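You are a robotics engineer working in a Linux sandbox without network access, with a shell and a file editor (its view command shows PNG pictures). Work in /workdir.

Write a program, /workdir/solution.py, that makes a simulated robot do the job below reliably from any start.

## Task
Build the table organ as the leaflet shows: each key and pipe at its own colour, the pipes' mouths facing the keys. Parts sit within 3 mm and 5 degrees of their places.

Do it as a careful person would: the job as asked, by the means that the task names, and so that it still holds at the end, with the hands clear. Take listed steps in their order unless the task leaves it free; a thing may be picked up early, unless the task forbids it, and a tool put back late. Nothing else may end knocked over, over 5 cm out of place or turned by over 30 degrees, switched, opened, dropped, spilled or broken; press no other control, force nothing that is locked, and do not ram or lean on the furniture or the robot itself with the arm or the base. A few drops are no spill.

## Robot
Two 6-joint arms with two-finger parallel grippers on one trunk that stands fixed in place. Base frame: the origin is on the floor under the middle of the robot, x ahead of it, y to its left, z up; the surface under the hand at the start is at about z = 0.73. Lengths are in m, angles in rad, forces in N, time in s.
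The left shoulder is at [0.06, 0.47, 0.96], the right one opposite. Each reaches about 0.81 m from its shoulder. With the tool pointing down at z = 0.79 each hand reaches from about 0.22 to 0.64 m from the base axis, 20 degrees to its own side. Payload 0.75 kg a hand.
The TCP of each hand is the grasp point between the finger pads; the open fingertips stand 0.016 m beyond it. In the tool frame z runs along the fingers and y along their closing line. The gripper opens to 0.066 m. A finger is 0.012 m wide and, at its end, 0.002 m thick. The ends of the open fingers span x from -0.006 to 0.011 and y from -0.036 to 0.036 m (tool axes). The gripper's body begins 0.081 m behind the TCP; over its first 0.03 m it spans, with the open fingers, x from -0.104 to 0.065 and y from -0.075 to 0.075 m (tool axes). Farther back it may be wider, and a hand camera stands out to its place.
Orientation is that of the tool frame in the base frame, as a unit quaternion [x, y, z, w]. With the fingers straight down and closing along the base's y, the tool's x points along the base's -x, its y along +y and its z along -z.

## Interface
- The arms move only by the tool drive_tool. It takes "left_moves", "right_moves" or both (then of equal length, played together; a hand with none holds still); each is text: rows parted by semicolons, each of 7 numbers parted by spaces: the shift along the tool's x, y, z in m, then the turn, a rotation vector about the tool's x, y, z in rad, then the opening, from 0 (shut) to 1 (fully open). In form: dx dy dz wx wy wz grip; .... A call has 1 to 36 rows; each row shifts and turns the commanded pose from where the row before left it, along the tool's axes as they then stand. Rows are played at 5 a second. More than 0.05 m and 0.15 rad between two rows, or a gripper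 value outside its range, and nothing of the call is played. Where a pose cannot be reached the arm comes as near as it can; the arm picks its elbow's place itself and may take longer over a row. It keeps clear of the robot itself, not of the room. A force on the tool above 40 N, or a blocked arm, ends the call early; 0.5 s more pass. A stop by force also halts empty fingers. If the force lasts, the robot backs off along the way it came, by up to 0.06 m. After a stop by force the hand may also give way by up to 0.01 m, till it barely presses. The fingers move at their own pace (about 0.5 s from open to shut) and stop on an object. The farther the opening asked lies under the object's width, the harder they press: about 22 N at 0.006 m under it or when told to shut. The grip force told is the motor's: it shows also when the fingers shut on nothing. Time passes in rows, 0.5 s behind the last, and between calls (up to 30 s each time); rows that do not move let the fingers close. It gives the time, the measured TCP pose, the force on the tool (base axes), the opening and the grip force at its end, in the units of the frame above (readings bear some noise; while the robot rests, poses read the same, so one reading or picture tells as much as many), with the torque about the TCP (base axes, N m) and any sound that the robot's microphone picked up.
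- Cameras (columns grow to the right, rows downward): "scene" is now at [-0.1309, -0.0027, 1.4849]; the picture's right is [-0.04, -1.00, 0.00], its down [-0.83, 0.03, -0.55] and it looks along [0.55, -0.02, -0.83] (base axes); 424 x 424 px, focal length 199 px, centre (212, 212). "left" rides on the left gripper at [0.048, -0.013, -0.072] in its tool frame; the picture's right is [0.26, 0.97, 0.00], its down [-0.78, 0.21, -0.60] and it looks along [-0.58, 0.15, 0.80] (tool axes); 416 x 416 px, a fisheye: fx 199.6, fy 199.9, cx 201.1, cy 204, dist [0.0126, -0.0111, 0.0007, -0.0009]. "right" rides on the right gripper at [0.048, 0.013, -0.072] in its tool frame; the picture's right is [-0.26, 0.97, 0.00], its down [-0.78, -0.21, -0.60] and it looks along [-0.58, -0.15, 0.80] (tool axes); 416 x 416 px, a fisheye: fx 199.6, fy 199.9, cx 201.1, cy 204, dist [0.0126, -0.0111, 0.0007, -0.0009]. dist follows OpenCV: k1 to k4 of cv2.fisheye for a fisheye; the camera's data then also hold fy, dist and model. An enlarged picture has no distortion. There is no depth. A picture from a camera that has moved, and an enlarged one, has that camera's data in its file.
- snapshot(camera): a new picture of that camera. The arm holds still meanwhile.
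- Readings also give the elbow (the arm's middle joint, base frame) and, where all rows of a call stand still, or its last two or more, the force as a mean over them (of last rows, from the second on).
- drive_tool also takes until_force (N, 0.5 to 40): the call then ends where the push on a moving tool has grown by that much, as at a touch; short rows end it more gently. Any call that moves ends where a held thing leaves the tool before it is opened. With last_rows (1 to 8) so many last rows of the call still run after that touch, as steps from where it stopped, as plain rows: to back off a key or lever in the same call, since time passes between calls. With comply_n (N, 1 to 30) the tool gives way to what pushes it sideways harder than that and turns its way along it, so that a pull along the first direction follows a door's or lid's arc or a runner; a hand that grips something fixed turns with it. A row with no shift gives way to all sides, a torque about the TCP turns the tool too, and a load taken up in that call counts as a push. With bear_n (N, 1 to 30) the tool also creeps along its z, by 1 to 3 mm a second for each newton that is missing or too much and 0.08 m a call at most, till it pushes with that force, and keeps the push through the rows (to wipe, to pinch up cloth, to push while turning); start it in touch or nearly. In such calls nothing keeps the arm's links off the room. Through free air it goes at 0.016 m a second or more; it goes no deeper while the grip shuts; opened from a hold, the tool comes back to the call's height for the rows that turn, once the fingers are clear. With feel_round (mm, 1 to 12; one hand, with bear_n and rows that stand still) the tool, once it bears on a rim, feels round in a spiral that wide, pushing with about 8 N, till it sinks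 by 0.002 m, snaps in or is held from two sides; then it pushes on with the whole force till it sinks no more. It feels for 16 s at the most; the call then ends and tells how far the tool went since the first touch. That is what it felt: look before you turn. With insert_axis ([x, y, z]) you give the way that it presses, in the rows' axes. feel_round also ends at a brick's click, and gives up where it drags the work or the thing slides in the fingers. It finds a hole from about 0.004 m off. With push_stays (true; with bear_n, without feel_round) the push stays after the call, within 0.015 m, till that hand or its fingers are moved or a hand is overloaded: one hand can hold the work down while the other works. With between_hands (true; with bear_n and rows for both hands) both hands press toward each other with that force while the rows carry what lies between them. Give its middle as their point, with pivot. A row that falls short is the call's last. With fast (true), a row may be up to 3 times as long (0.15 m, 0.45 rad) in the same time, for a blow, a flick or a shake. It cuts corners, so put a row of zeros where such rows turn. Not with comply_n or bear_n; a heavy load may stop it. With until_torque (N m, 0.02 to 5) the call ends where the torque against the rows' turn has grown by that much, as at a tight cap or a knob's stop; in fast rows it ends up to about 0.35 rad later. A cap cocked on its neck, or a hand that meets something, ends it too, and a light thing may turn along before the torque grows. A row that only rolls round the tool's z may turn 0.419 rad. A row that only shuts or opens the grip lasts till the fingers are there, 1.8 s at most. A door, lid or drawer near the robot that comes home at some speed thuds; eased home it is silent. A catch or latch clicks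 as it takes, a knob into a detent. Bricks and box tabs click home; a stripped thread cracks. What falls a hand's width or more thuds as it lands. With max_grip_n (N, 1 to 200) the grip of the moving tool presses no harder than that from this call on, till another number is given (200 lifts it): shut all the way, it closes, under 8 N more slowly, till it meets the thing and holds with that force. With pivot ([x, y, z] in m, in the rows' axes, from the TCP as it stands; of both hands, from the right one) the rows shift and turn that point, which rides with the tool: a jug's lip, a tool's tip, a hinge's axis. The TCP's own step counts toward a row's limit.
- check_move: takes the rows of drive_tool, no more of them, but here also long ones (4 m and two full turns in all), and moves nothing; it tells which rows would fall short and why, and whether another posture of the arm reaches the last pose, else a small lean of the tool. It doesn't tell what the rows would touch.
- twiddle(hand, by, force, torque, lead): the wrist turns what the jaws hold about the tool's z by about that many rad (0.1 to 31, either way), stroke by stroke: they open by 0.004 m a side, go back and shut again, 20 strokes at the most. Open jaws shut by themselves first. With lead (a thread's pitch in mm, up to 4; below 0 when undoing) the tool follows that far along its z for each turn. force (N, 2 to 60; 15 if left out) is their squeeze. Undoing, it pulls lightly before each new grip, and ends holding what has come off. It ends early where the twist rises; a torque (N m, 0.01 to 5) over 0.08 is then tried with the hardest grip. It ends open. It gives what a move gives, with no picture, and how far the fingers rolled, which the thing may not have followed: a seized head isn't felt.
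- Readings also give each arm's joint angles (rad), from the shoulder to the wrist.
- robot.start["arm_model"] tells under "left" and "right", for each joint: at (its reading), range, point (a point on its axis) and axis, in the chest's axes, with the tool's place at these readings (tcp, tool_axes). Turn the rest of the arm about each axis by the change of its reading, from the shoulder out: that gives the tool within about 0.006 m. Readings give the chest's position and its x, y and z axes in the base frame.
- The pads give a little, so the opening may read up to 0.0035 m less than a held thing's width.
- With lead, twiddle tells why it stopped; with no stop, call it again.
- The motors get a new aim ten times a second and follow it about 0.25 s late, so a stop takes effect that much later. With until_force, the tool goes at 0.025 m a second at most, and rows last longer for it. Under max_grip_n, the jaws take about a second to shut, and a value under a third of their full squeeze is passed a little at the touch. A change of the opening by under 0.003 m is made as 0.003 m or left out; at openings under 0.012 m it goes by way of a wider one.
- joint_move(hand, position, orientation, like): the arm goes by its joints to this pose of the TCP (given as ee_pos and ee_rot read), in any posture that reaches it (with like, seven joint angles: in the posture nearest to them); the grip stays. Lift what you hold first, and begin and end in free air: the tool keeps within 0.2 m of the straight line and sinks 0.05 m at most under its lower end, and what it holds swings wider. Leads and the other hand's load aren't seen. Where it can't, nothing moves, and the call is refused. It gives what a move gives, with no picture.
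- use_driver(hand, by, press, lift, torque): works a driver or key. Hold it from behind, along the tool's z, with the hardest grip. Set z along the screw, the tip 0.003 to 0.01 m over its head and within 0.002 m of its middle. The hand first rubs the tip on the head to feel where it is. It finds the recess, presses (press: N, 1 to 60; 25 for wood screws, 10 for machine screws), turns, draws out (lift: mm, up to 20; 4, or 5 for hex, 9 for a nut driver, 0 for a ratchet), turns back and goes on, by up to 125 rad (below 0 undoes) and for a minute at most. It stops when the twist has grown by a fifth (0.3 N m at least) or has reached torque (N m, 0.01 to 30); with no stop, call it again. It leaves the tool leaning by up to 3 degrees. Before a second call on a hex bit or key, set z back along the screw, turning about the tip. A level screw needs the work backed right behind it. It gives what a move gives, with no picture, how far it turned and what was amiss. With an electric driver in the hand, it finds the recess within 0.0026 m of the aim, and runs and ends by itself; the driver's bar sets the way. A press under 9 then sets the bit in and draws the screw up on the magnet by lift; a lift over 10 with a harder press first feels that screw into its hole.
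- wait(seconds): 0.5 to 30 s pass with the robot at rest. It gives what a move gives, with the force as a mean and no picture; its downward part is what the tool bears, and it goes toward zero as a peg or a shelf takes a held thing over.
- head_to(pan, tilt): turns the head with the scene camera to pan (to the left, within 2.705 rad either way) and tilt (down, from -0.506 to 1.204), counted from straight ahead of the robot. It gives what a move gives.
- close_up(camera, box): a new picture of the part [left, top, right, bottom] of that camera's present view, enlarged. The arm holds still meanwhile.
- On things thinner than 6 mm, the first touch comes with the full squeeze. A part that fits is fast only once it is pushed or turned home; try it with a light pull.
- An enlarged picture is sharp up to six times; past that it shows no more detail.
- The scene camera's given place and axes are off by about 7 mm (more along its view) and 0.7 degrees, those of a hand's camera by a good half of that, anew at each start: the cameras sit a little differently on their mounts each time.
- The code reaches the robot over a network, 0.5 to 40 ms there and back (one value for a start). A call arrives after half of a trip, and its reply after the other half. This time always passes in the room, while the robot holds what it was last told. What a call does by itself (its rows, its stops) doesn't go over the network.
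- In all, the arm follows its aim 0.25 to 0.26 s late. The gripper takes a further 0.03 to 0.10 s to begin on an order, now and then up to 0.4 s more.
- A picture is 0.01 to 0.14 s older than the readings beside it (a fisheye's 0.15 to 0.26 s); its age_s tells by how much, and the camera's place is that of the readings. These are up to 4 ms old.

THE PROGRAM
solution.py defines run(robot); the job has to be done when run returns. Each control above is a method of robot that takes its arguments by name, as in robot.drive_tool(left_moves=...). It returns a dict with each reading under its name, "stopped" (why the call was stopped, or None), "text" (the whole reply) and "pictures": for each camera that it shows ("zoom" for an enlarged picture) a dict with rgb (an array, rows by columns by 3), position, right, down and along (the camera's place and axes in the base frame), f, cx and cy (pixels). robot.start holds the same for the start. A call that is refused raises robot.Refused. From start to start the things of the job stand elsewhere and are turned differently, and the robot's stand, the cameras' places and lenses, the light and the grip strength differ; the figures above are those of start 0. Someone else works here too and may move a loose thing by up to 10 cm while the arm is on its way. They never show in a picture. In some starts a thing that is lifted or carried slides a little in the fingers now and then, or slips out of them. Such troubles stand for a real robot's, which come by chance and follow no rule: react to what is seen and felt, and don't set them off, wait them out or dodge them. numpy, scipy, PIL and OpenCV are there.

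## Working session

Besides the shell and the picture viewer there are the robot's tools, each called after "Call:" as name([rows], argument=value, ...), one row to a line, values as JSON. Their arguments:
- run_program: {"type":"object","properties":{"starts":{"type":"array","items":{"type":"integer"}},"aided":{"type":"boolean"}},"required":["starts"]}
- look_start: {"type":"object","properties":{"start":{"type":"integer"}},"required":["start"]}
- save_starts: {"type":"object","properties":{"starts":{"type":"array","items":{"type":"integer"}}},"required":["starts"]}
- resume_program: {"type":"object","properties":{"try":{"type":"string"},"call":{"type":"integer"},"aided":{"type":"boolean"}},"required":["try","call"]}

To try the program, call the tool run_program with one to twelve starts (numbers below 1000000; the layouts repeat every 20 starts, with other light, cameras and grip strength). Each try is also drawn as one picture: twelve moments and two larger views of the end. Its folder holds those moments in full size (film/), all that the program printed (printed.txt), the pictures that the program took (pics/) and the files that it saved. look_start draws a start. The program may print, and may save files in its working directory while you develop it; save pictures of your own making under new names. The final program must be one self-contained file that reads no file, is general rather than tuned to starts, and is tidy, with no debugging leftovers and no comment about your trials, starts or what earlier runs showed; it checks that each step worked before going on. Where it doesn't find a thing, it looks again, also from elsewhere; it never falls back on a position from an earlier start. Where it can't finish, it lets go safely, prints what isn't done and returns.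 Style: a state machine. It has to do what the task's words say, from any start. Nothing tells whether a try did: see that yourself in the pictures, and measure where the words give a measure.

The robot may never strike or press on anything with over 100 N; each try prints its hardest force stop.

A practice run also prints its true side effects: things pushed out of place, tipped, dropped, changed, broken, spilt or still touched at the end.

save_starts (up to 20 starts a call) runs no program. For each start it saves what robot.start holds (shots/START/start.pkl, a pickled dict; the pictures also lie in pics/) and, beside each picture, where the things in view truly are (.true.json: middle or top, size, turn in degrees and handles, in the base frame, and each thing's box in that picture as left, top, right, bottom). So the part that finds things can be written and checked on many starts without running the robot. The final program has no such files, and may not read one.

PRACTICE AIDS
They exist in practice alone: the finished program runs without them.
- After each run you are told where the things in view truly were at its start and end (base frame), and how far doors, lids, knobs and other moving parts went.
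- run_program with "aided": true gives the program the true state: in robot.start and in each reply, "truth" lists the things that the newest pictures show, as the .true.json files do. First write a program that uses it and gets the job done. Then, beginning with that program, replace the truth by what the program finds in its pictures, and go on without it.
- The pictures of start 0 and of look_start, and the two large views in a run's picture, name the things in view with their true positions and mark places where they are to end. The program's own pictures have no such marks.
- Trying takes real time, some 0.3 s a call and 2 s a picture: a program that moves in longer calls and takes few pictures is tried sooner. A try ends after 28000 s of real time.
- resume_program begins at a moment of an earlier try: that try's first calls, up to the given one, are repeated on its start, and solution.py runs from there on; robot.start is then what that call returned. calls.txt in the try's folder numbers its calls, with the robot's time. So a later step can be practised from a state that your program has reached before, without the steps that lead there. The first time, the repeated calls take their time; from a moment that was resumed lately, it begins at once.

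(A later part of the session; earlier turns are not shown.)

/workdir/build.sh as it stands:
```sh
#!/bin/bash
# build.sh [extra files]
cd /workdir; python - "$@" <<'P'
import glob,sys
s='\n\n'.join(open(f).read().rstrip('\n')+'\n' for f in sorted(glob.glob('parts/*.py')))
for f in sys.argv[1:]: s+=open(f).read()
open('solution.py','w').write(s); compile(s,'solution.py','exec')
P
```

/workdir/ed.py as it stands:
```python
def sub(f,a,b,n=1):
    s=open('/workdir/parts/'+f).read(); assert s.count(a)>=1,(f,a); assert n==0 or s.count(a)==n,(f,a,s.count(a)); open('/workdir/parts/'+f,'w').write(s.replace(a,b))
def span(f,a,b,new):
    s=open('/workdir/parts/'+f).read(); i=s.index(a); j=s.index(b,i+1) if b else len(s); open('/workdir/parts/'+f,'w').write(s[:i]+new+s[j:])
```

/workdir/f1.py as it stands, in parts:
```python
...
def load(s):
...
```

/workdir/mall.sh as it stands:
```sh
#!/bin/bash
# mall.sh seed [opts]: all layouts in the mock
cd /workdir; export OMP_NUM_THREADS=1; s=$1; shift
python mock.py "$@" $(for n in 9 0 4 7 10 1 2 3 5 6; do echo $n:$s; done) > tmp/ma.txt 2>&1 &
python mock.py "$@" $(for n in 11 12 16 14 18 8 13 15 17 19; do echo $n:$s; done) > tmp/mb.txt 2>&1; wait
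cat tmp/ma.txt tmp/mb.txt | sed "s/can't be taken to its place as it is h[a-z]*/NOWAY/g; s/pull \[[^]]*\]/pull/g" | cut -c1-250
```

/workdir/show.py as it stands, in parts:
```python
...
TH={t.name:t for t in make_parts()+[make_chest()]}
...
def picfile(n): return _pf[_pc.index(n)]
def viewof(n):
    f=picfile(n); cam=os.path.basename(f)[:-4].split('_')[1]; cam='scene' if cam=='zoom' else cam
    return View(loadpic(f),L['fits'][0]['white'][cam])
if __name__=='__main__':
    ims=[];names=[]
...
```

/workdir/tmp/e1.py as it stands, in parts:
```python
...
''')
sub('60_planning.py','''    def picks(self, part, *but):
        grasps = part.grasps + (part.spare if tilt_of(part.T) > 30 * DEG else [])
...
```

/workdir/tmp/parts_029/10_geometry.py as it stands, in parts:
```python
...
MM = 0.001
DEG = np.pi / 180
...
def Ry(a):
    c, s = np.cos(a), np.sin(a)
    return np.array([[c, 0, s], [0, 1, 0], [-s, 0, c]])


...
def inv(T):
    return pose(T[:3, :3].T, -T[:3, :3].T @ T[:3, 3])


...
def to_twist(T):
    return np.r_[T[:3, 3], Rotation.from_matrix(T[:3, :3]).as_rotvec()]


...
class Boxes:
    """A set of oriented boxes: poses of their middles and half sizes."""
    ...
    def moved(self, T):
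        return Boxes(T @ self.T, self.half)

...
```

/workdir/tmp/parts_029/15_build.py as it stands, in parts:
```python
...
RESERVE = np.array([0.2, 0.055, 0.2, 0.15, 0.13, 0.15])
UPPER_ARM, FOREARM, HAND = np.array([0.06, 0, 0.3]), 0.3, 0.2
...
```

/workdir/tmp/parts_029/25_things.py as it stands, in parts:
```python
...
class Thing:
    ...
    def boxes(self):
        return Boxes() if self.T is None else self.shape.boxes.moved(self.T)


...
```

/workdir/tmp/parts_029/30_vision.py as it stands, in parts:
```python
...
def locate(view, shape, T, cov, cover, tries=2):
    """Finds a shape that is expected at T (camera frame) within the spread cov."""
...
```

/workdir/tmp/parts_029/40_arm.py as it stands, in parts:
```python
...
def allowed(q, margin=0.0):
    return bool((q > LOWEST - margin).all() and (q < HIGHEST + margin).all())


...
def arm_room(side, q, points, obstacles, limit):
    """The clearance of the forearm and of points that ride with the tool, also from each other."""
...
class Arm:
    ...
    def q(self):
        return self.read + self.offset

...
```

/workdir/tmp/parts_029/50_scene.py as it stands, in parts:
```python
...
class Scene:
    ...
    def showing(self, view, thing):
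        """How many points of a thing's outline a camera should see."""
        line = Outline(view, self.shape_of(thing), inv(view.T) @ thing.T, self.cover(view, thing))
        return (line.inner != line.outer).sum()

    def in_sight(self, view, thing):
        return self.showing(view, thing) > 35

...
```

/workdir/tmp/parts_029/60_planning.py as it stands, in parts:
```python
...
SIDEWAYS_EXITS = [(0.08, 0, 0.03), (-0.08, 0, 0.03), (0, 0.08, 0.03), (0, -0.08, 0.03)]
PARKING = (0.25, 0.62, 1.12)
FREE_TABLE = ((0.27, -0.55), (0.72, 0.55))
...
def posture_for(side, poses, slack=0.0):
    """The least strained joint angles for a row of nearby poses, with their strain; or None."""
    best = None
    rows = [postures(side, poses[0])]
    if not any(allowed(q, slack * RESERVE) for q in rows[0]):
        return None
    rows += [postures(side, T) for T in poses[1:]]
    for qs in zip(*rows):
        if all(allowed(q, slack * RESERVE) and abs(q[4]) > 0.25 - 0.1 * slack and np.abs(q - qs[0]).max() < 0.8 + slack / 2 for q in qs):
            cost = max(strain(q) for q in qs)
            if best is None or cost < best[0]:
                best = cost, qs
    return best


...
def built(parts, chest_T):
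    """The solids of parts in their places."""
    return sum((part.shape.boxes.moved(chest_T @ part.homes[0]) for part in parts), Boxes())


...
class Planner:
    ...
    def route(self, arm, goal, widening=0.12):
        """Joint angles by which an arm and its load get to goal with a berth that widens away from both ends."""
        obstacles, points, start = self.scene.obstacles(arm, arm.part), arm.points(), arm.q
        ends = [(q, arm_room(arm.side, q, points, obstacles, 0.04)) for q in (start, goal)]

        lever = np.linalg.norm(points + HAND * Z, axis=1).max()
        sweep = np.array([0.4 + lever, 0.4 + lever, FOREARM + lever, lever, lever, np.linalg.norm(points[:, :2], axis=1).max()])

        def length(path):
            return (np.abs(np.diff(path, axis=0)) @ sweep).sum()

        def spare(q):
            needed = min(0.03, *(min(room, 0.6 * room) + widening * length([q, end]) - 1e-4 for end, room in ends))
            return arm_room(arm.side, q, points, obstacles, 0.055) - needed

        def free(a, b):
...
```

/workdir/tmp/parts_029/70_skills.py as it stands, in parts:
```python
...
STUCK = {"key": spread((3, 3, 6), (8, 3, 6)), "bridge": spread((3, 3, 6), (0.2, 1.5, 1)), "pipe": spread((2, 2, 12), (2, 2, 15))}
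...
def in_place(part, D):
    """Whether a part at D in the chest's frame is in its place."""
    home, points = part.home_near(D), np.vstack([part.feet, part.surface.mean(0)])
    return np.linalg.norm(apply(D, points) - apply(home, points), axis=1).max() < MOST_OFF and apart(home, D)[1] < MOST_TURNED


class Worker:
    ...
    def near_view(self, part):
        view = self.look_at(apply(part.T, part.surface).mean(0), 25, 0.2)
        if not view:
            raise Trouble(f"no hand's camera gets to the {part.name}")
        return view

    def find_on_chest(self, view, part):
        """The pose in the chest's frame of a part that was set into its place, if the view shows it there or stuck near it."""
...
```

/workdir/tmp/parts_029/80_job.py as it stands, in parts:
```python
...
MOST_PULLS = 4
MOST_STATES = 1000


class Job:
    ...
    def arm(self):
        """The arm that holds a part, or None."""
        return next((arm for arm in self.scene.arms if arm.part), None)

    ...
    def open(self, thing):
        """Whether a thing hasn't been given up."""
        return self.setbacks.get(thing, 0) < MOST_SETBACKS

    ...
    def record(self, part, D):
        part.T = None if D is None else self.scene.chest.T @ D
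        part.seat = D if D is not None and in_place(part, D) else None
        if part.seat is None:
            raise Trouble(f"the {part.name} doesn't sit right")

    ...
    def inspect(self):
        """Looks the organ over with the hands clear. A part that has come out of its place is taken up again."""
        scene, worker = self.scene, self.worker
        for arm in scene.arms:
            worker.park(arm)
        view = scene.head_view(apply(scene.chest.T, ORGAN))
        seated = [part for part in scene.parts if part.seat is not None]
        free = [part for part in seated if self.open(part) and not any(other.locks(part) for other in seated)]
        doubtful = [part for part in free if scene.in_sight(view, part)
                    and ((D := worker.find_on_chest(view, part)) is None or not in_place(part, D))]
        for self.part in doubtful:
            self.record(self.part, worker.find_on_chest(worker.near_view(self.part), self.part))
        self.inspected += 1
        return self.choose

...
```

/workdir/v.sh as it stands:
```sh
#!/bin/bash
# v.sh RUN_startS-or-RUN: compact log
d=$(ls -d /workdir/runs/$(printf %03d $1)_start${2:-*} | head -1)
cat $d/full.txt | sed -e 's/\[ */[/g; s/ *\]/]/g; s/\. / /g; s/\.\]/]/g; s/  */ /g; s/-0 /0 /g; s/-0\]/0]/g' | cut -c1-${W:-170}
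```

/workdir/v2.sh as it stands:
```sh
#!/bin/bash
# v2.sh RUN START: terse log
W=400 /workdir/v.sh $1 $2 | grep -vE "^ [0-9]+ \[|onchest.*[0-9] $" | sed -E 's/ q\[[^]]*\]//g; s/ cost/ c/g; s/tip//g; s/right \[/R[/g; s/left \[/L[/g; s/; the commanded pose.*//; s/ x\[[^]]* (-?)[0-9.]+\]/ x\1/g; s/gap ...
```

```bash
cd /workdir && cat > t28.py <<'E'
# t28.py RUN.START part from to : the part's pose on the chest in each head picture
import sys; ARG=sys.argv[:]; exec(open('show.py').read().rsplit("if __name__",1)[0])
p=[t for n,t in TH.items() if n.startswith(ARG[2].replace('_',' '))][0]; seen=set()
for f in L['fits']:
    if f['name']=='chest' and f['ok'] and int(ARG[3])<=f['pic']<=int(ARG[4]) and f['pic'] not in seen and ('zoom' in picfile(f['pic']) or len(ARG)>5):
        seen.add(f['pic']); v=viewof(f['pic']); H=p.homes[0]
        if v.image.shape[0]<300: continue
        done={g['name'] for g in L['fits'] if g['pic']<f['pic'] and np.linalg.norm((inv(f['T'])@inv(f['cam'])@g['cam']@g['T'])[:3,3]-TH[g['name']].homes[0][:3,3])<.004} if 1 else 0
        cover=Boxes(*f['cover'])+built([TH[n] for n in done if n!=p.name],f['T'])+TH['chest'].shape.boxes.moved(f['T'])
        r=locate(v,p.shape,f['T']@H,STUCK[p.kind],cover)
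        print(f['pic'],picfile(f['pic']).split('_')[-1][:4],(to_twist(inv(f['T']@H)@r.T)/np.r_[[MM]*3,[DEG]*3]).round(1),'%.2f/%d'%(r.share,r.found))
E
sed -i "s/for g in L\['fits'\] if g\['pic'\]<f\['pic'\] and/for g in L['fits'] if g['pic']<f['pic'] and hasattr(TH.get(g['name']),'homes') and/" t28.py; python t28.py 29.64 yellow_pipe 866 1100
```

```text
873 zoom [0. 0. 0. 0. 0. 0.] 0.00/0
962 zoom [-0.5 -0.1  1.2  0.5 -0.   0.2] 0.83/123
967 zoom [-0.6  0.1  0.9  0.4 -0.   0.1] 0.84/125
972 zoom [-0.6 -0.2  1.2  0.5 -0.   0.3] 0.83/123
976 zoom [-0.9  0.2  0.5  0.3  0.2  1.1] 0.83/123
984 zoom [0. 0. 0. 0. 0. 0.] 0.00/0
1006 zoom [-0.7 -0.1  0.9  0.4  0.1  0.8] 0.83/122
1011 zoom [-0.5  0.1  0.7  0.4  0.   0.3] 0.83/123
1015 zoom [-0.7 -0.2  0.9  0.4  0.1  1. ] 0.84/124
1019 zoom [-0.3 -0.9  1.7 -4.7  2.2  0.2] 0.84/126
1024 zoom [-0.6 -1.2  2.4 -1.6  2.1  0.3] 0.84/124
1029 zoom [-0.5 -0.   0.6 -2.   2.2  1.1] 0.84/127
1034 zoom [-0.4 -1.2  2.1 -1.8  2.1 -0.1] 0.84/127
1038 zoom [-0.4 -0.4  1.3 -1.8  2.   0.9] 0.76/115
1049 zoom [-0.6 -0.3  1.1 -2.   2.   0.5] 0.84/111
1052 zoom [0. 0. 0. 0. 0. 0.] 0.00/0
1055 zoom [0. 0. 0. 0. 0. 0.] 0.00/0
1076 zoom [-0.5 -1.   2.3 -1.3  1.4  0.5] 0.83/125
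1080 zoom [-0.6 -0.8  1.8 -1.5  1.4  0.9] 0.83/125
1084 zoom [-0.5 -1.   2.  -1.5  1.4  0.5] 0.83/125
1088 zoom [-0.4 -0.3  1.  -1.9  2.1  0.6] 0.83/126
1099 zoom [-0.8  0.   0.7 -2.   2.2  0.6] 0.84/111
```

```bash
cd /workdir && python show.py 29.64 1015,1019,1020 3 && sed -n '1013,1024p' runs/029_start64/calls.txt && python - <<'E'
import pickle,numpy as np
np.set_printoptions(suppress=True,precision=1,linewidth=200)
L=pickle.load(open('/workdir/runs/029_start64/log.pkl','rb'))
for m in L['moves']:
    if 1012<=m[5]<=1023: print(m[0],m[5],(m[1]-m[3])*1e3,m[6])
E
```

```text
1013 1017.7 s joint_move
1014 1018.7 s wait
1015 1018.7 s close_up
1016 1018.9 s snapshot
1017 1023.1 s drive_tool
1018 1024.2 s wait
1019 1024.2 s close_up
1020 1025.2 s snapshot
1021 1028.8 s drive_tool
1022 1029.9 s joint_move
1023 1031.0 s wait
1024 1031.0 s close_up
left 1013 [ -2.9 -39.4 -19.    5.3  11.7   7.6] [15.9, -7.2, 2.1]
left 1014 [ -4.7 -41.2  -3.8   5.4  -1.9  -3.4] [14.5, -5.8, 2.5]
left 1017 [  -2.7  -34.2 -138.8  -18.6  124.1   71.6] [11.2, -4.8, 5.6]
left 1018 [ -3.2 -22.6  -0.4   4.5  -1.1  -9.6] [10.9, -4.7, 4.3]
left 1021 [  -1.2  -16.6  159.6   30.5 -139.1 -103.6] [-12.6, 6.1, -4.7]
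left 1022 [ -2.7  -0.4 -27.1  -5.2  -3.    6.4] [16.7, -7.1, 1.7]
left 1023 [  0.9 -37.6  -4.8   8.7   1.4  -4.1] [14.5, -6.7, 2.1]
```

View /workdir/tmp/show.png

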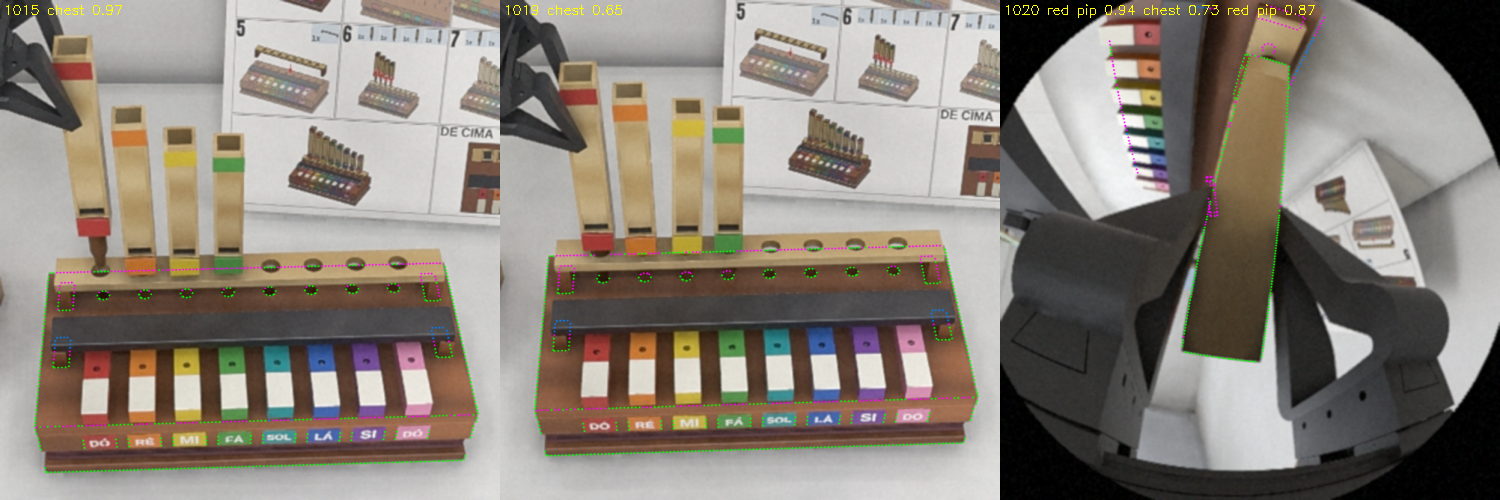

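```bash
cd /workdir && for d in runs/022_* runs/029_*; do echo "== $d"; grep -n "onchest" $d/full.txt | grep -A1 "BAD" | grep -v "^--" | sed -E 's/^[0-9]+: +onchest //; s/  +/ /g' | cut -c1-90; done 2>/dev/null | head -70
```

```text
== runs/022_start44
723 key rail [-3. -0.4 4.1 0. -0.1 -0. ] 0.85/190 0.95/212 BAD
730 key rail [ 0.4 0.4 -0.4 -0.1 0. 0. ] 0.92/184 0.91/182 
1045 orange pipe [ 0.1 0.2 -0. 1.1 -1.2 -1.5] 0.82/96 0.83/77 BAD
1045 yellow pipe [0.1 0.2 0.2 0.1 0.1 0.3] 0.83/108 0.82/108 
1051 orange pipe [-0. 0. -0.4 1.2 -1.2 -1.9] 0.86/64 0.85/63 BAD
== runs/022_start46
646 green key [ 2. -2.1 9.5 15.2 -0.5 0.1] 0.20/6 0.84/65 BAD
653 green key [ 1.1 0.3 1.2 15.9 0. 0.3] 0.51/38 0.91/69 BAD
701 green key [ 0.4 -0.3 -0.5 -0. 0. 0.2] 0.98/130 0.94/114 
944 key rail [ 3. 0.4 4.2 -0. -0.8 0.1] 0.78/176 0.95/213 BAD
951 key rail [-0.4 -0.6 -0.4 0.1 -0. 0. ] 0.89/215 0.87/211 
== runs/022_start47
609 key rail [ 3.2 -1.1 3.9 0. -0.6 -0.1] 0.77/163 0.94/196 BAD
615 key rail [ 0.5 -0.1 -0.2 -0. 0. 0. ] 0.95/213 0.94/204 
896 red pipe [0.2 0.2 0.1 1.1 1.2 0.5] 0.89/102 0.89/89 BAD
896 orange pipe [-0.1 0.1 0.2 -0. 0. -2. ] 0.84/79 0.84/80 
900 red pipe [ 0.2 0.1 0. 1.1 1.5 -0.4] 0.93/100 0.93/99 BAD
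957 red pipe [-0.2 -0.2 0.5 0.3 -0.1 1. ] 0.89/115 0.89/115 
== runs/022_start51
1441 green pipe [-0.1 -0. -0.1 1.1 -1.3 0.5] 0.84/76 0.84/77 BAD
1441 teal pipe [-0.1 0.2 0.1 -0. -0.1 -0. ] 0.70/83 0.64/76 
1447 green pipe [-0.2 0.2 -0.5 1.2 -1.6 0.1] 0.96/72 0.95/72 BAD
1504 green pipe [ 3.5 0.3 -0.5 0.5 -0.4 -0.7] 0.80/131 0.79/129 BAD
1511 green pipe [ 0. 0.1 0. -0. 0.2 -0.5] 0.84/76 0.85/77 
== runs/022_start54
934 key rail [-2.2 -0.6 2.1 0. 0.1 0.2] 0.79/148 0.90/168 BAD
941 key rail [-0.1 -0.3 -0.1 0.1 -0. -0. ] 0.96/158 0.95/156 
== runs/022_start59
841 orange pipe [-0.2 0. -0.2 -0.3 -1.9 0.4] 0.82/60 0.82/60 BAD
848 orange pipe [-0.1 0.1 0.1 -0.3 -1.9 1.4] 0.83/80 0.82/78 BAD
905 orange pipe [ 0. 0. 0.3 0. -0. 0.5] 0.77/60 0.70/58 
== runs/029_start60
617 key rail [-4. 1.1 4.5 -0. 0.4 -0.1] 0.67/135 0.96/196 BAD
624 key rail [-0.3 0.1 -0.2 0. 0. 0. ] 0.87/167 0.88/167 
1206 key rail None 0.52/36 0.52/36 BAD
1206 red pipe [-0.1 -0. 0. -0.2 0.1 0.4] 0.92/80 0.93/77 
== runs/029_start64
1043 red pipe [-0.4 0.1 1.2 -1.2 -1. 2.9] 0.78/132 0.78/136 BAD
1049 red pipe [-0.1 0. 0.1 -1.6 -0.7 0.1] 0.87/87 0.87/87 BAD
1093 red pipe [-0.4 0. 1.7 0.1 -0.2 0.7] 0.77/101 0.80/106 
1099 yellow pipe [ 0. 0.2 0.4 -2.1 1.8 -1. ] 0.84/111 0.84/111 BAD
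1099 green pipe [ 0.1 0.1 0.1 0.1 -0. -1.4] 0.83/105 0.83/104 
1428 yellow pipe [-0. 0.2 0.4 -2.2 2.1 0.9] 0.81/108 0.83/110 BAD
1428 green pipe [ 0.1 0.1 0.1 -0. 0.1 -1.2] 0.83/104 0.82/103 
== runs/029_start66
700 key rail [-0.9 -0.3 2.3 0. 0.8 0.2] 0.85/143 0.95/162 BAD
706 key rail [-0.2 -0.2 -0.2 0.1 -0. 0.1] 0.90/215 0.89/213 
== runs/029_start69
744 green pipe [ 0.2 -0.2 -0.5 -1.3 -1.6 0.6] 0.71/85 0.73/90 BAD
750 green pipe [ 0. -0.1 -0.3 -1.2 -1.6 0.8] 0.71/76 0.75/80 BAD
797 green pipe [-0.2 -0.2 0. 0.3 -0.2 0.3] 0.89/112 0.88/111 
1411 blue pipe [-0.3 1. 0.9 0.3 -0. -8.8] 0.68/28 0.79/31 BAD
1411 purple pipe [-0. 0. 0. -0. 0.2 0.5] 0.87/27 0.78/31 
== runs/029_start71
847 key rail [-3.1 -0.4 4.2 0. 0.5 0. ] 0.77/163 0.89/188 BAD
854 key rail [ 0.2 0.5 -0.3 -0.1 0. 0.1] 0.89/188 0.87/182 
== runs/029_start78
618 teal key [-2.6 -0. -1.5 2. 2.4 -1.7] 0.91/49 0.92/61 BAD
618 blue key [-0. -0.4 0. 0. 0.1 -0.2] 0.94/50 0.95/56 
```

```bash
cd /workdir && grep onchest runs/029_start69/full.txt | tail -11 | sed -E 's/  +/ /g'; cat parts/30_vision.py | sed -n '/^class Fit/,$p'; python show.py 29.64 1103,1432 2
```

```text
 onchest 1405 purple pipe [-0.3 -0.5 0.1 0.9 -0.1 -0.8] 0.69/122 0.69/121 
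 onchest 1411 key rail [-0.2 -0.3 -0.1 0.1 0. 0.1] 0.84/144 0.85/147 
 onchest 1411 red pipe [ 0.1 -0.3 0.1 0.1 0.1 -0.7] 0.88/112 0.90/115 
 onchest 1411 orange pipe [-0. 0. 0. -0. 0. -1.7] 0.68/46 0.76/48 
 onchest 1411 yellow pipe [-0. -0.2 0. 0.1 0. 0.3] 0.87/48 0.87/47 
 onchest 1411 green pipe [ 0. -0. -0. 0.2 0. 0.4] 0.86/36 0.69/45 
 onchest 1411 teal pipe [-0. -0. 0. 0.1 0.1 -2.2] 0.93/37 0.92/36 
 onchest 1411 blue pipe [-0.3 1. 0.9 0.3 -0. -8.8] 0.68/28 0.79/31 BAD
 onchest 1411 purple pipe [-0. 0. 0. -0. 0.2 0.5] 0.87/27 0.78/31 
 onchest 1411 pink pipe [-0. -0. 0. 0.2 0.1 0.8] 0.78/29 0.78/29 
 onchest 1417 blue pipe [-0.5 0.1 0.5 0.6 0. -0.1] 0.85/50 0.86/50 
class Fit:
    """A shape's pose in a camera's frame, with the information and support that the picture gives."""

    def __init__(self, T, info, prior, stiffness, found, seen):
        self.T, self.info, self.cov, self.found = T, info, np.linalg.inv(info + stiffness), found
        away = to_twist(inv(prior) @ T)
        self.share, self.surprise = found / max(seen, 1), away @ stiffness @ away
        self.score = found * self.share


def rough_score(view, shape, T, cover):
    """How much of a shape's outline at T has the right paint just inside it and another outside."""
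    line = Outline(view, shape, T, cover, spacing=4.0)
    if len(line.points) < 8:
        return 0.0
    limit = np.array(view.labels.shape[::-1]) - 1
    inner, outer = (view.labels[tuple(np.clip(line.uv + s * line.normal, 0, limit).round().astype(int).T[::-1])] for s in (-3, 5))
    return np.mean((inner == line.inner) * np.where((outer != line.inner) | (line.outer == line.inner), 1.0, 0.4))


def search(view, shape, T, cov, cover, rng):
    """The pose within the spread cov around T whose edges agree best with the picture's colours."""
    root = np.linalg.cholesky(cov + 1e-14 * np.eye(6))
    best, scale = np.zeros((1, 6)), 1.25
    for count, reach in ((1500, 4.0), (500, 3.0), (400, 2.5), (300, 2.0), (200, 2.0)):
        line = Outline(view, shape, T @ from_twist(root @ best[0]), cover, spacing=6.0)
        if len(line.points) < 8:
            break
        trials = best[rng.integers(len(best), size=count)] + scale * rng.standard_normal((count, 6))
        trials[:len(best)] = best
        xi = trials @ root.T
        turns = T[:3, :3] @ Rotation.from_rotvec(xi[:, 3:]).as_matrix()
        uv = view.project(line.points @ turns.transpose(0, 2, 1) + apply(T, xi[:, :3])[:, None])
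        inner, outer = (view.sample(view.tones, uv + s * reach * line.normal) for s in (-1, 1))
        useful = line.inner != line.outer
        score = (line.agreement(inner, outer) * view.covers(uv, 0)) @ useful / max(useful.sum(), 1)
        best = trials[np.argsort(0.002 * (trials ** 2).sum(1) - score)[:12]]
        scale *= 0.42
    return T @ from_twist(root @ best[0])


def edge_offsets(view, line, reach):
    """For each outline point: how far along its normal the picture's edge is, and how sure that is."""
    steps = np.arange(-np.ceil(reach) - 2.5, np.ceil(reach) + 2.51, 0.5)
    uv = line.uv + steps[:, None, None] * line.normal
    side = line.normal[:, ::-1] * [1, -1]
    profile = sum(view.sample(view.image, uv + s * side) for s in (-1, 0, 1)) / 3
    tones = tone(profile)
    slope = np.linalg.norm(profile[6:-2] - profile[2:-6], axis=-1)
    before, here, after = slope[:-2], slope[1:-1], slope[2:]
    peak = (here >= before) & (here > after) & (here > 0.02)
    offset = steps[5:-5, None] + 0.25 * (before - after) / np.minimum(before - 2 * here + after, -1e-9)
    quality = line.agreement(tones[1:-9], tones[9:-1]) * peak
    pick = (quality * np.exp(-np.minimum(offset / reach, 9) ** 2)).argmax(0)
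    n = np.arange(len(pick))
    shaded = (likeness(tones[len(steps) // 2 - 4], BLACK) > 0.4) & (line.inner != BLACK)
    return offset[pick, n], quality[pick, n], shaded


def edge_jacobian(view, line, T):
    """How far each outline point moves along its normal for a small twist of the shape."""
    c = apply(T, line.points)
    uv = view.project(c)
    pull = np.stack([((view.project(c + 1e-6 * a) - uv) * line.normal).sum(1) for a in T[:3, :3].T], 1) / 1e-6
    return np.hstack([pull, np.cross(line.points, pull)])


def refine(view, shape, T, prior, cov, cover, reaches=(4.0, 2.5, 1.5, 1.2)):
    """Draws a shape's outline onto the picture's edges, held to the pose prior by the spread cov."""
    stiffness = np.linalg.inv(cov + 1e-14 * np.eye(6))
    fit = Fit(T, np.zeros((6, 6)), prior, stiffness, 0, 0)
    for reach in reaches:
        line = Outline(view, shape, T, cover)
        if len(line.points) < 8:
            break
        offset, quality, shaded = edge_offsets(view, line, reach)
        J = edge_jacobian(view, line, T)
        weight = np.clip(2 * quality - 0.2, 0, 1) * np.where(line.grazing, 0.2, 1) * line.weight
        offset = np.where(weight > 0, offset, 0)
        away, xi = to_twist(inv(prior) @ T), np.zeros(6)
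        for width in np.geomspace(reach, max(0.3 * reach, 0.45), 5):
            w = weight / (1 + ((offset - J @ xi) / width) ** 2) ** 2
            info = J.T @ (J * w[:, None])
            xi = np.linalg.solve(info + stiffness, J.T @ (w * offset) - stiffness @ away)
        T = T @ from_twist(xi)
        counts = (line.inner != line.outer) & ~shaded
        agree = (quality > 0.2) & (np.abs(offset - J @ xi) < 1.0)
        fit = Fit(T, info, prior, stiffness, int((agree & counts).sum()), int(counts.sum()))
    return fit


def locate(view, shape, T, cov, cover, tries=2):
    """Finds a shape that is expected at T (camera frame) within the spread cov."""
    fits = [refine(view, shape, T, T, cov, cover)]
    rng = np.random.default_rng(0)
    for _ in range(tries):
        if max(f.share for f in fits) > 0.88:
            break
        fits.append(refine(view, shape, search(view, shape, T, cov, cover, rng), T, cov, cover))
    return max(fits, key=lambda f: f.score * np.exp(-f.surprise / 80))
```

View /workdir/tmp/show.png

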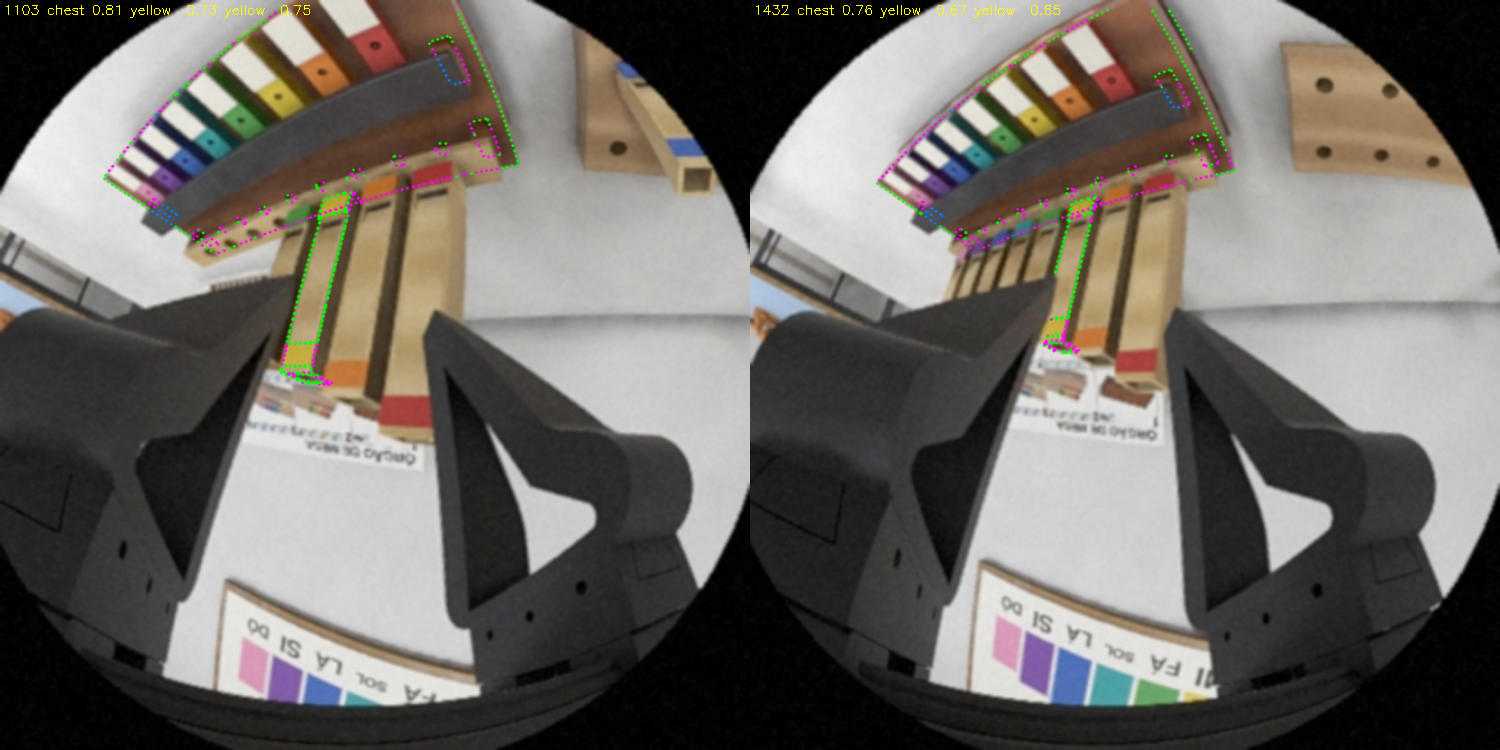

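```bash
cd /workdir && python - <<'E'
exec(open('ed.py').read())
f='80_job.py'
span(f,"        doubtful = [part for part in free","        self.inspected += 1",'''        seen = [(part, worker.find_on_chest(view, part), scene.showing(view, part)) for part in free if scene.in_sight(view, part)]
        for self.part, D, showing in seen:
            if D is None or not in_place(self.part, D):
                if D is None or showing < CLEAR_VIEW:
                    D = worker.find_on_chest(worker.near_view(self.part), self.part)
                self.record(self.part, D)
''')
sub(f,"MOST_STATES = 1000\n","MOST_STATES = 1000\nCLEAR_VIEW = 65\n")
E
python - <<'E'
import pickle,numpy as np
np.set_printoptions(suppress=True,precision=2,linewidth=200)
for s,rng in ((66,(7,11)),(71,(45,52)),(71,(502,506))):
    L=pickle.load(open(f'/workdir/runs/029_start{s}/log.pkl','rb'))
    for m in L['moves']:
        if rng[0]<=m[5]<=rng[1] and m[0]=='right': print(s,m[5],'from',m[2],'cmd',m[1],'got',m[3])
E
sed -n '42,54p' runs/029_start71/calls.txt | tr '\n' ';'
```

```text
66 8 from [0.88 0.13 1.23 0.   1.79 0.87] cmd [0.88 0.13 1.23 0.   1.79 0.87] got [ 0.37 -0.26  1.18 -0.09  1.29 -0.03]
66 9 from [ 0.37 -0.26  1.18 -0.09  1.29 -0.03] cmd [ 0.36 -0.28  1.17 -0.09  1.28 -0.03] got [-0.07 -0.66  1.13 -0.28  0.79 -0.87]
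66 11 from [-0.07 -0.66  1.13 -0.28  0.79 -0.87] cmd [-0.15 -0.66  1.13 -0.18  0.77 -0.92] got [-0.08 -0.66  1.13 -0.27  0.79 -0.88]
71 46 from [-0.67 -0.37  1.75  0.    1.77 -0.67] cmd [-0.67 -0.38  1.74  0.    1.77 -0.67] got [-0.49 -0.49  1.38 -0.13  1.34 -0.1 ]
71 47 from [-0.49 -0.49  1.38 -0.13  1.34 -0.1 ] cmd [-0.49 -0.51  1.37 -0.13  1.32 -0.1 ] got [-0.4  -0.62  1.03 -0.15  0.89  0.42]
71 49 from [-0.4  -0.62  1.03 -0.15  0.89  0.42] cmd [-0.31 -0.63  1.02 -0.26  0.89  0.46] got [-0.37 -0.62  1.02 -0.19  0.89  0.43]
71 50 from [-0.37 -0.62  1.02 -0.19  0.89  0.43] cmd [-0.31 -0.63  1.02 -0.26  0.89  0.46] got [-0.52 -0.49  1.38 -0.09  1.33 -0.12]
71 51 from [-0.52 -0.49  1.38 -0.09  1.33 -0.12] cmd [-0.52 -0.5   1.38 -0.09  1.33 -0.12] got [-0.67 -0.37  1.74  0.    1.77 -0.67]
71 52 from [-0.67 -0.37  1.74  0.    1.77 -0.67] cmd [-0.67 -0.37  1.74  0.    1.77 -0.67] got [-0.67 -0.37  1.75  0.01  1.77 -0.67]
71 502 from [ 1.44  0.46  2.05 -1.52  1.52 -2.08] cmd [ 1.44  0.43  2.06 -1.52  1.53 -2.08] got [ 1.45  0.21  2.36 -1.51  1.53 -2.03]
71 503 from [ 1.45  0.21  2.36 -1.51  1.53 -2.03] cmd [ 1.45  0.18  2.36 -1.51  1.54 -2.03] got [ 0.81 -0.29  2.11 -1.29  1.15 -1.4 ]
71 504 from [ 0.81 -0.29  2.11 -1.29  1.15 -1.4 ] cmd [ 0.8  -0.31  2.09 -1.29  1.14 -1.4 ] got [ 0.15 -0.79  1.86 -1.07  0.76 -0.78]
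71 505 from [ 0.15 -0.79  1.86 -1.07  0.76 -0.78] cmd [ 0.16 -0.8   1.84 -1.07  0.76 -0.78] got [ 2.65 -0.48  1.6  -0.29 -1.67  2.14]
71 506 from [ 2.65 -0.48  1.6  -0.29 -1.67  2.14] cmd [-0.49 -1.29  1.6  -0.85  0.38 -0.15] got [ 2.65 -0.48  1.6  -0.29 -1.67  2.14]
42 54.2 s joint_move;43 55.4 s joint_move;44 56.5 s joint_move;45 58.1 s joint_move;46 60.0 s joint_move;47 61.2 s joint_move;48 62.2 s wait;49 63.2 s wait;50 64.5 s joint_move;51 65.7 s joint_move;52 66.7 s wait;53 66.7 s close_up;54 66.7 s close_up;
```

```bash
cd /workdir && cat parts/15_build.py | sed -n '1,95p'
```

```text
# ---------------------------------------------------------------- the robot's build

TABLE = 0.73
SIDES = {"left": -1.0, "right": 1.0}
JOINTS = [0, 1, 3, 4, 5, 6]
LOWEST = np.array([-1.2, -1.3, 0.52, -2.85, -1.65, -2.85])
HIGHEST = np.array([2.2, 1.14, 2.7, 2.85, 2.0, 2.85])
RESERVE = np.array([0.2, 0.055, 0.2, 0.15, 0.13, 0.15])
UPPER_ARM, FOREARM, HAND = np.array([0.06, 0, 0.3]), 0.3, 0.2
DOWN = np.diag([-1.0, 1.0, -1.0])
FULL_OPENING = 66 * MM
FINGERTIP = np.array([3.8, 0, 16]) * MM
CAMERA_MOUNTS = {
    "left": pose(Rotation.from_rotvec([-0.5437, -0.4184, 1.2642]).as_matrix(), np.array([48.3, -12.8, -72.5]) * MM),
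    "right": pose(Rotation.from_rotvec([-0.4476, -0.5823, 1.7596]).as_matrix(), np.array([48.3, 12.8, -72.5]) * MM),
}
HAND_BODY = Boxes.of(*MM * np.array([
    [(-21, -75, -107), (21, 75, -81)], [(21, -32, -108), (65, 32, -81)], [(42, -22, -81), (58, 22, -73)],
    [(-50, -38, -145), (25, 38, -107)], [(-122, -25, -145), (-50, 25, -99)], [(-28, -38, -232), (28, 38, -145)]]))
HAND_POINTS = HAND_BODY.surface(0.024)
LIMB_RADIUS = 0.042


def shoulder_of(side):
    return np.array([0.06, -0.47 * SIDES[side], 0.96])


def chain(side, q):
    """The elbow, the wrist and the tool's pose at the joint angles q."""
    s = SIDES[side]
    base = Rz(s * q[0])
    forearm = base @ Ry(q[1] + q[2])
    elbow = shoulder_of(side) + base @ Ry(q[1]) @ UPPER_ARM
    wrist = elbow + FOREARM * forearm[:, 2]
    R = forearm @ Rz(s * q[3]) @ Ry(q[4]) @ Rz(s * q[5])
    return elbow, wrist, pose(R, wrist + HAND * R[:, 2])


def tool_at(side, q):
    return chain(side, q)[2]


def postures(side, T):
    """Joint angles for the tool pose T with the elbow up, for both ways to turn the wrist."""
    s, upper = SIDES[side], np.linalg.norm(UPPER_ARM)
    w = T[:3, 3] - HAND * T[:3, 2] - shoulder_of(side)
    span = np.sqrt(w @ w)
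    if not 0.05 < span < upper + FOREARM:
        return []
    heading, slope = np.arctan2(w[1], w[0]), np.arccos(w[2] / span)
    lift = slope - np.arccos((upper ** 2 + span ** 2 - FOREARM ** 2) / (2 * upper * span))
    lift -= np.arctan2(UPPER_ARM[0], UPPER_ARM[2])
    reach = slope + np.arccos((FOREARM ** 2 + span ** 2 - upper ** 2) / (2 * FOREARM * span))
    M = (Rz(heading) @ Ry(reach)).T @ T[:3, :3]
    bend = np.arccos(min(max(M[2, 2], -1), 1))
    return [np.array([s * heading, lift, reach - lift, s * np.arctan2(g * M[1, 2], g * M[0, 2]), g * bend,
                      s * np.arctan2(g * M[2, 1], -g * M[2, 0])]) for g in (1, -1)]


def finger_section(depth):
    """A finger's extent in x and, from its tip's inner face, in y, at a depth behind the tip (mm)."""
    return max(-1.5 - 0.38 * depth, -30), 9 + 0.22 * depth + 9 * (depth > 50), 0.09 * depth, min(2.8 + 0.41 * depth, 27)


FINGER_DEPTHS = np.array([0, 4, 8, 13, 18, 24, 31, 40, 50, 60, 72, 84, 97])


def finger_points(opening):
    """Points on the surface of both fingers, in the tool frame."""
    return np.vstack([(FINGER_SURFACE + Y * opening / 2) * (1, side, 1) for side in (-1, 1)])


def finger_track(opening, length):
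    """The fingers' points, and those that their tips pass on the way in."""
    points = finger_points(opening)
    tips = points[points[:, 2] > 0.011]
    return np.vstack([points] + [tips - Z * back for back in np.linspace(0, length, 6)[1:]])


def finger_boxes(opening):
    ends = FINGER_SLICES + Y * opening / 2
    return Boxes.of(*ends, *ends * (1, -1, 1))


def finger_model():
    points, slices = [], []
    for near, far in zip(FINGER_DEPTHS, FINGER_DEPTHS[1:]):
        x0, x1, y0, y1 = finger_section(near)
        points += [(x, y, 16 - near) for x in (x0, (x0 + x1) / 2, x1) for y in (y0, y1)]
        x0, x1, y0, y1 = finger_section((near + far) / 2)
        slices.append([(x0, y0, 16 - far), (x1, y1, 16 - near)])
    return np.array(points) * MM, np.array(slices) * MM


FINGER_SURFACE, FINGER_SLICES = finger_model()
```

```bash
cd /workdir && python - <<'E'
exec(open('ed.py').read())
sub('15_build.py','''def postures(side, T):''','''def outreach(q):
    """How far the wrist is ahead of the first joint's axis. On that axis, a pose doesn't tell the joint's angle."""
    return (Ry(q[1]) @ UPPER_ARM)[0] + FOREARM * np.sin(q[1] + q[2])


def postures(side, T):''')
f='60_planning.py'
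sub(f,"""        if all(allowed(q, slack * RESERVE) and abs(q[4]) > 0.25 - 0.1 * slack and np.abs(q - qs[0]).max() < 0.8 + slack / 2 for q in qs):
""","""        if all(allowed(q, slack * RESERVE) and abs(q[4]) > 0.25 - 0.1 * slack and np.abs(q - qs[0]).max() < 0.8 + slack / 2
               and outreach(q) > LEAST_OUTREACH for q in qs):
""")
sub(f,"""            return arm_room(arm.side, q, points, obstacles, 0.055) - needed
""","""            return min(arm_room(arm.side, q, points, obstacles, 0.055) - needed, outreach(q) - least_outreach)
""")
sub(f,"""for q in (start, goal)]

        lever =""","""for q in (start, goal)]
        least_outreach = min(LEAST_OUTREACH, outreach(start)) - 0.01
        lever =""")
sub(f,"PARKING = (","LEAST_OUTREACH = 0.09\nPARKING = (")
E
./v2.sh 29 71 | sed -n '/pull/p;/purple key:/,+8p' | head -30; ./v2.sh 29 78 | sed -n '/orange key:/,+9p' | head -24; grep -c REFUSED runs/029_*/full.txt
```

```text
pull [118] R[170 -8 -6] z[0 0.3 -1] x g7 c0.20 [-22.6 -4.25]
pull [153] R[170 -8 -6] z[0 0.3 -1] x g7 c0.20 [-22.6 -4.25]
[677 709s] purple key: R[0 -14 6] z[0 0.2 -1] x- g16 c0.14
Setback: the purple key isn't where it was.
 found 689 purple key [481 -278 730] [-82 0 0] 0.97
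survey [689] missing [] chest [522.58 56.54] -99.5
[692 723s] purple key: R[0 -32 6] z[0 0.2 -1] x- g16 c0.19
 nofit 705 purple key 0.33 40
 closed [706] w19.1
 next [709] R[0 -33 6] z[0 0.2 -1] x- g9 c0.55
 nofit 724 purple key 0.36 38
[223 318s] orange key: R[0 32 7] z[0 -0.4 -0.9] x g16 c0.68
Setback: the orange key isn't where it was.
 nofit 239 orange key 0.48 22
 nofit 239 orange key 0.48 22
 nofit 239 orange key 0.48 22
 nofit 239 orange key 0.48 22
 nofit 239 orange key 0.49 22
 nofit 239 orange key 0.49 22
 nofit 239 orange key 0.49 21
 nofit 239 orange key 0.48 20
[256 354s] orange key: R[0 -14 7] z[0 -0.6 -0.8] x- g7 c0.79
 nofit 269 orange key 0.31 36
 nofit 275 orange key 0.35 51
 closed [276] w19.2
 next [279] R[0 -14 7] z[0 -0.6 -0.8] x- g9 c1.54
 REFUSED 282 
 REFUSED 284 
[318 422s] yellow key: R[0 32 7] z[0 -0.4 -0.9] x g16 c0.25
 closed [332] w18.9
 next [335] R[0 32 5] z[0 -0.4 -0.9] x g9 c0.78
runs/029_start60/full.txt:4
runs/029_start64/full.txt:10
runs/029_start66/full.txt:13
runs/029_start69/full.txt:12
runs/029_start71/full.txt:17
runs/029_start78/full.txt:13
```

```bash
cd /workdir && ./v2.sh 29 71 | sed -n '/pipe:/,$p' | grep -E "next|pipe:" | grep -v '|' | cut -c1-70 | paste -sd' ' | sed -E 's/\[[0-9]+ [0-9]+s\]//g; s/next \[[0-9]+\]/->/g; s/ x-? / /g' | cut -c1-900; ./v2.sh 29 69 | sed -n '/teal pipe:\|pink pipe:/,$p' | grep -E "next|pipe:" | grep -v '|' | cut -c1-70 | paste -sd' ' | sed -E 's/\[[0-9]+ [0-9]+s\]//g; s/next \[[0-9]+\]/->/g; s/ x-? / /g' | cut -c1-500; ./build.sh; ./mall.sh 1 slip=0.006 move=0.02 > tmp/mall1.txt; cat tmp/mall1.txt
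```

```text
 green pipe: L[0 0 151] z[0 0 -1] g16 c0.05  -> L[0 0 112] z[0 0.6 -0.8] g14 c0.76  yellow pipe: L[0 0 158] z[0 0 -1] g16 c0.05  -> L[0 0 163] z[1 0 -0.2] g14 c1.55  orange pipe: L[0 0 173] z[0 0 -1] g16 c0.05  -> L[0 0 159] z[1 0 -0.2] g14 c1.32  red pipe: L[0 0 153] z[0.9 0 -0.4] g11 c2.75  -> L[0 0 153] z[0.9 0 -0.4] g14 c1.70  teal pipe: L[0 0 140] z[0.3 0 -0.9] g16 c0.09  -> R[0 0 102] z[-0.9 0 -0.4] g14 c1.16  blue pipe: L[0 0 129] z[0.3 0 -0.9] g16 c0.09  -> R[0 0 89] z[-0.8 0 -0.6] g14 c0.70  purple pipe: L[0 0 118] z[0.3 0 -0.9] g16 c0.09  -> R[0 0 79] z[-0.8 0 -0.6] g14 c0.61  pink pipe: L[0 0 114] z[0.3 0 -0.9] g16 c0.09  -> R[1 0 73] z[-0.8 0 -0.6] g14 c0.66
 pink pipe: L[0 0 112] z[0 0 -1] g16 c0.05  -> L[0 5 117] z[0 -0.9 -0.4] g14 c1.10  blue pipe: L[0 0 127] z[0 0 -1] g16 c0.06  -> L[0 -1 129] z[0 -0.6 -0.8] g14 c0.58  teal pipe: L[0 0 138] z[0 0 -1] g16 c0.05  -> L[0 4 144] z[0 -1 -0.2] g9 c8.23  purple pipe: L[0 0 118] z[0 -0.3 -0.9] g16 c0.09  -> R[0 0 79] z[0 1 -0.2] g5 c5.95
Still running in the background as job /tmp/bash_jobs.1000/df552a444b5f (pid 9959).
```

```bash
cd /workdir && cat tmp/mall1.txt
```

```text
9:1 OK calls 1148 207s swaps 6 aside 3 ['pull', 'pull', 'pull', 'moved purple key'] {"the purple key isn't where it was.": 1, "the pink key NOWAY": 1} 
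0:1 OK calls 1153 112s swaps 7 aside 0 ['moved pink key'] {} 
4:1 FAIL ['blue pipe'] calls 1831 117s swaps 12 aside 1 ['moved pipe rack', 'slip yellow key', 'slip green key', 'slip blue pipe'] {"the red key NOWAY": 1, "the blue pipe isn't to be seen.": 7} 
7:1 FAIL ['green pipe'] calls 1227 96s swaps 11 aside 0 ['moved pipe rack', 'slip teal key', 'slip pipe rack', 'slip green pipe'] {'no hand can reach the green pipe.': 7} 
10:1 OK calls 1068 78s swaps 5 aside 0 ['moved key rail', 'slip pink pipe'] {} 
1:1 FAIL ['blue pipe'] calls 1149 106s swaps 8 aside 0 ['moved pipe rack', 'slip blue pipe'] {'no hand can reach the blue pipe.': 7} 
2:1 FAIL ['red key'] calls 1695 127s swaps 10 aside 2 ['slip red key', 'moved yellow key', 'slip red key', 'slip purple key', 'HIT left red key -3', 'HIT left red key -5'] {"the red key NOWAY": 1, "the red key isn't to be seen.": 5} 
3:1 FAIL ['yellow key'] calls 1332 110s swaps 13 aside 0 ['moved yellow key', 'slip yellow key', 'slip green key'] {'no hand can reach the yellow key.': 7} 
5:1 OK calls 1242 110s swaps 7 aside 1 ['moved blue key', 'slip orange key'] {} 
6:1 OK calls 1279 99s swaps 10 aside 0 ['moved teal key'] {} 
11:1 OK calls 1600 132s swaps 16 aside 2 ['pull', 'pull', 'pull', 'moved red key', 'pull', 'slip key rail', 'slip key rail'] {} 
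/workdir/parts/60_planning.py:189: UserWarning: Optimal rotation is not uniquely or poorly defined for the given sets of vectors.
  facing = Rotation.align_vectors(inward, [given.T[:3, 2], taken.T[:3, 2]])[0]
12:1 OK calls 1339 87s swaps 13 aside 0 ['moved teal key', 'slip pink pipe'] {} 
16:1 FAIL ['green pipe'] calls 1973 114s swaps 10 aside 0 ['moved blue key', 'slip green pipe'] {"the orange pipe isn't in the hand as it should be.": 4, "the green pipe isn't to be seen.": 7} 
14:1 FAIL ['teal key'] calls 1325 147s swaps 5 aside 3 ['pull', 'pull', 'moved pipe rack', 'slip teal key'] {"the red key NOWAY": 1, 'no hand can reach the teal key.': 7} 
18:1 OK calls 1262 207s swaps 9 aside 2 ['pull', 'pull', 'moved red key', 'pull', 'slip teal key'] {} 
8:1 FAIL ['orange key'] calls 1634 135s swaps 10 aside 1 ['moved pipe rack', 'slip orange key', 'slip orange key', 'slip green pipe'] {"the orange key isn't to be seen.": 6} 
13:1 OK calls 1292 110s swaps 11 aside 1 ['moved pipe rack'] {} 
15:1 OK calls 1245 107s swaps 11 aside 1 ['moved pink key', 'slip teal pipe'] {'the left arm finds no free way.': 1} 
17:1 OK calls 1206 109s swaps 8 aside 0 ['moved purple key'] {} 
19:1 OK calls 1266 95s swaps 10 aside 1 ['moved blue key'] {"the red key NOWAY": 1} 
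```

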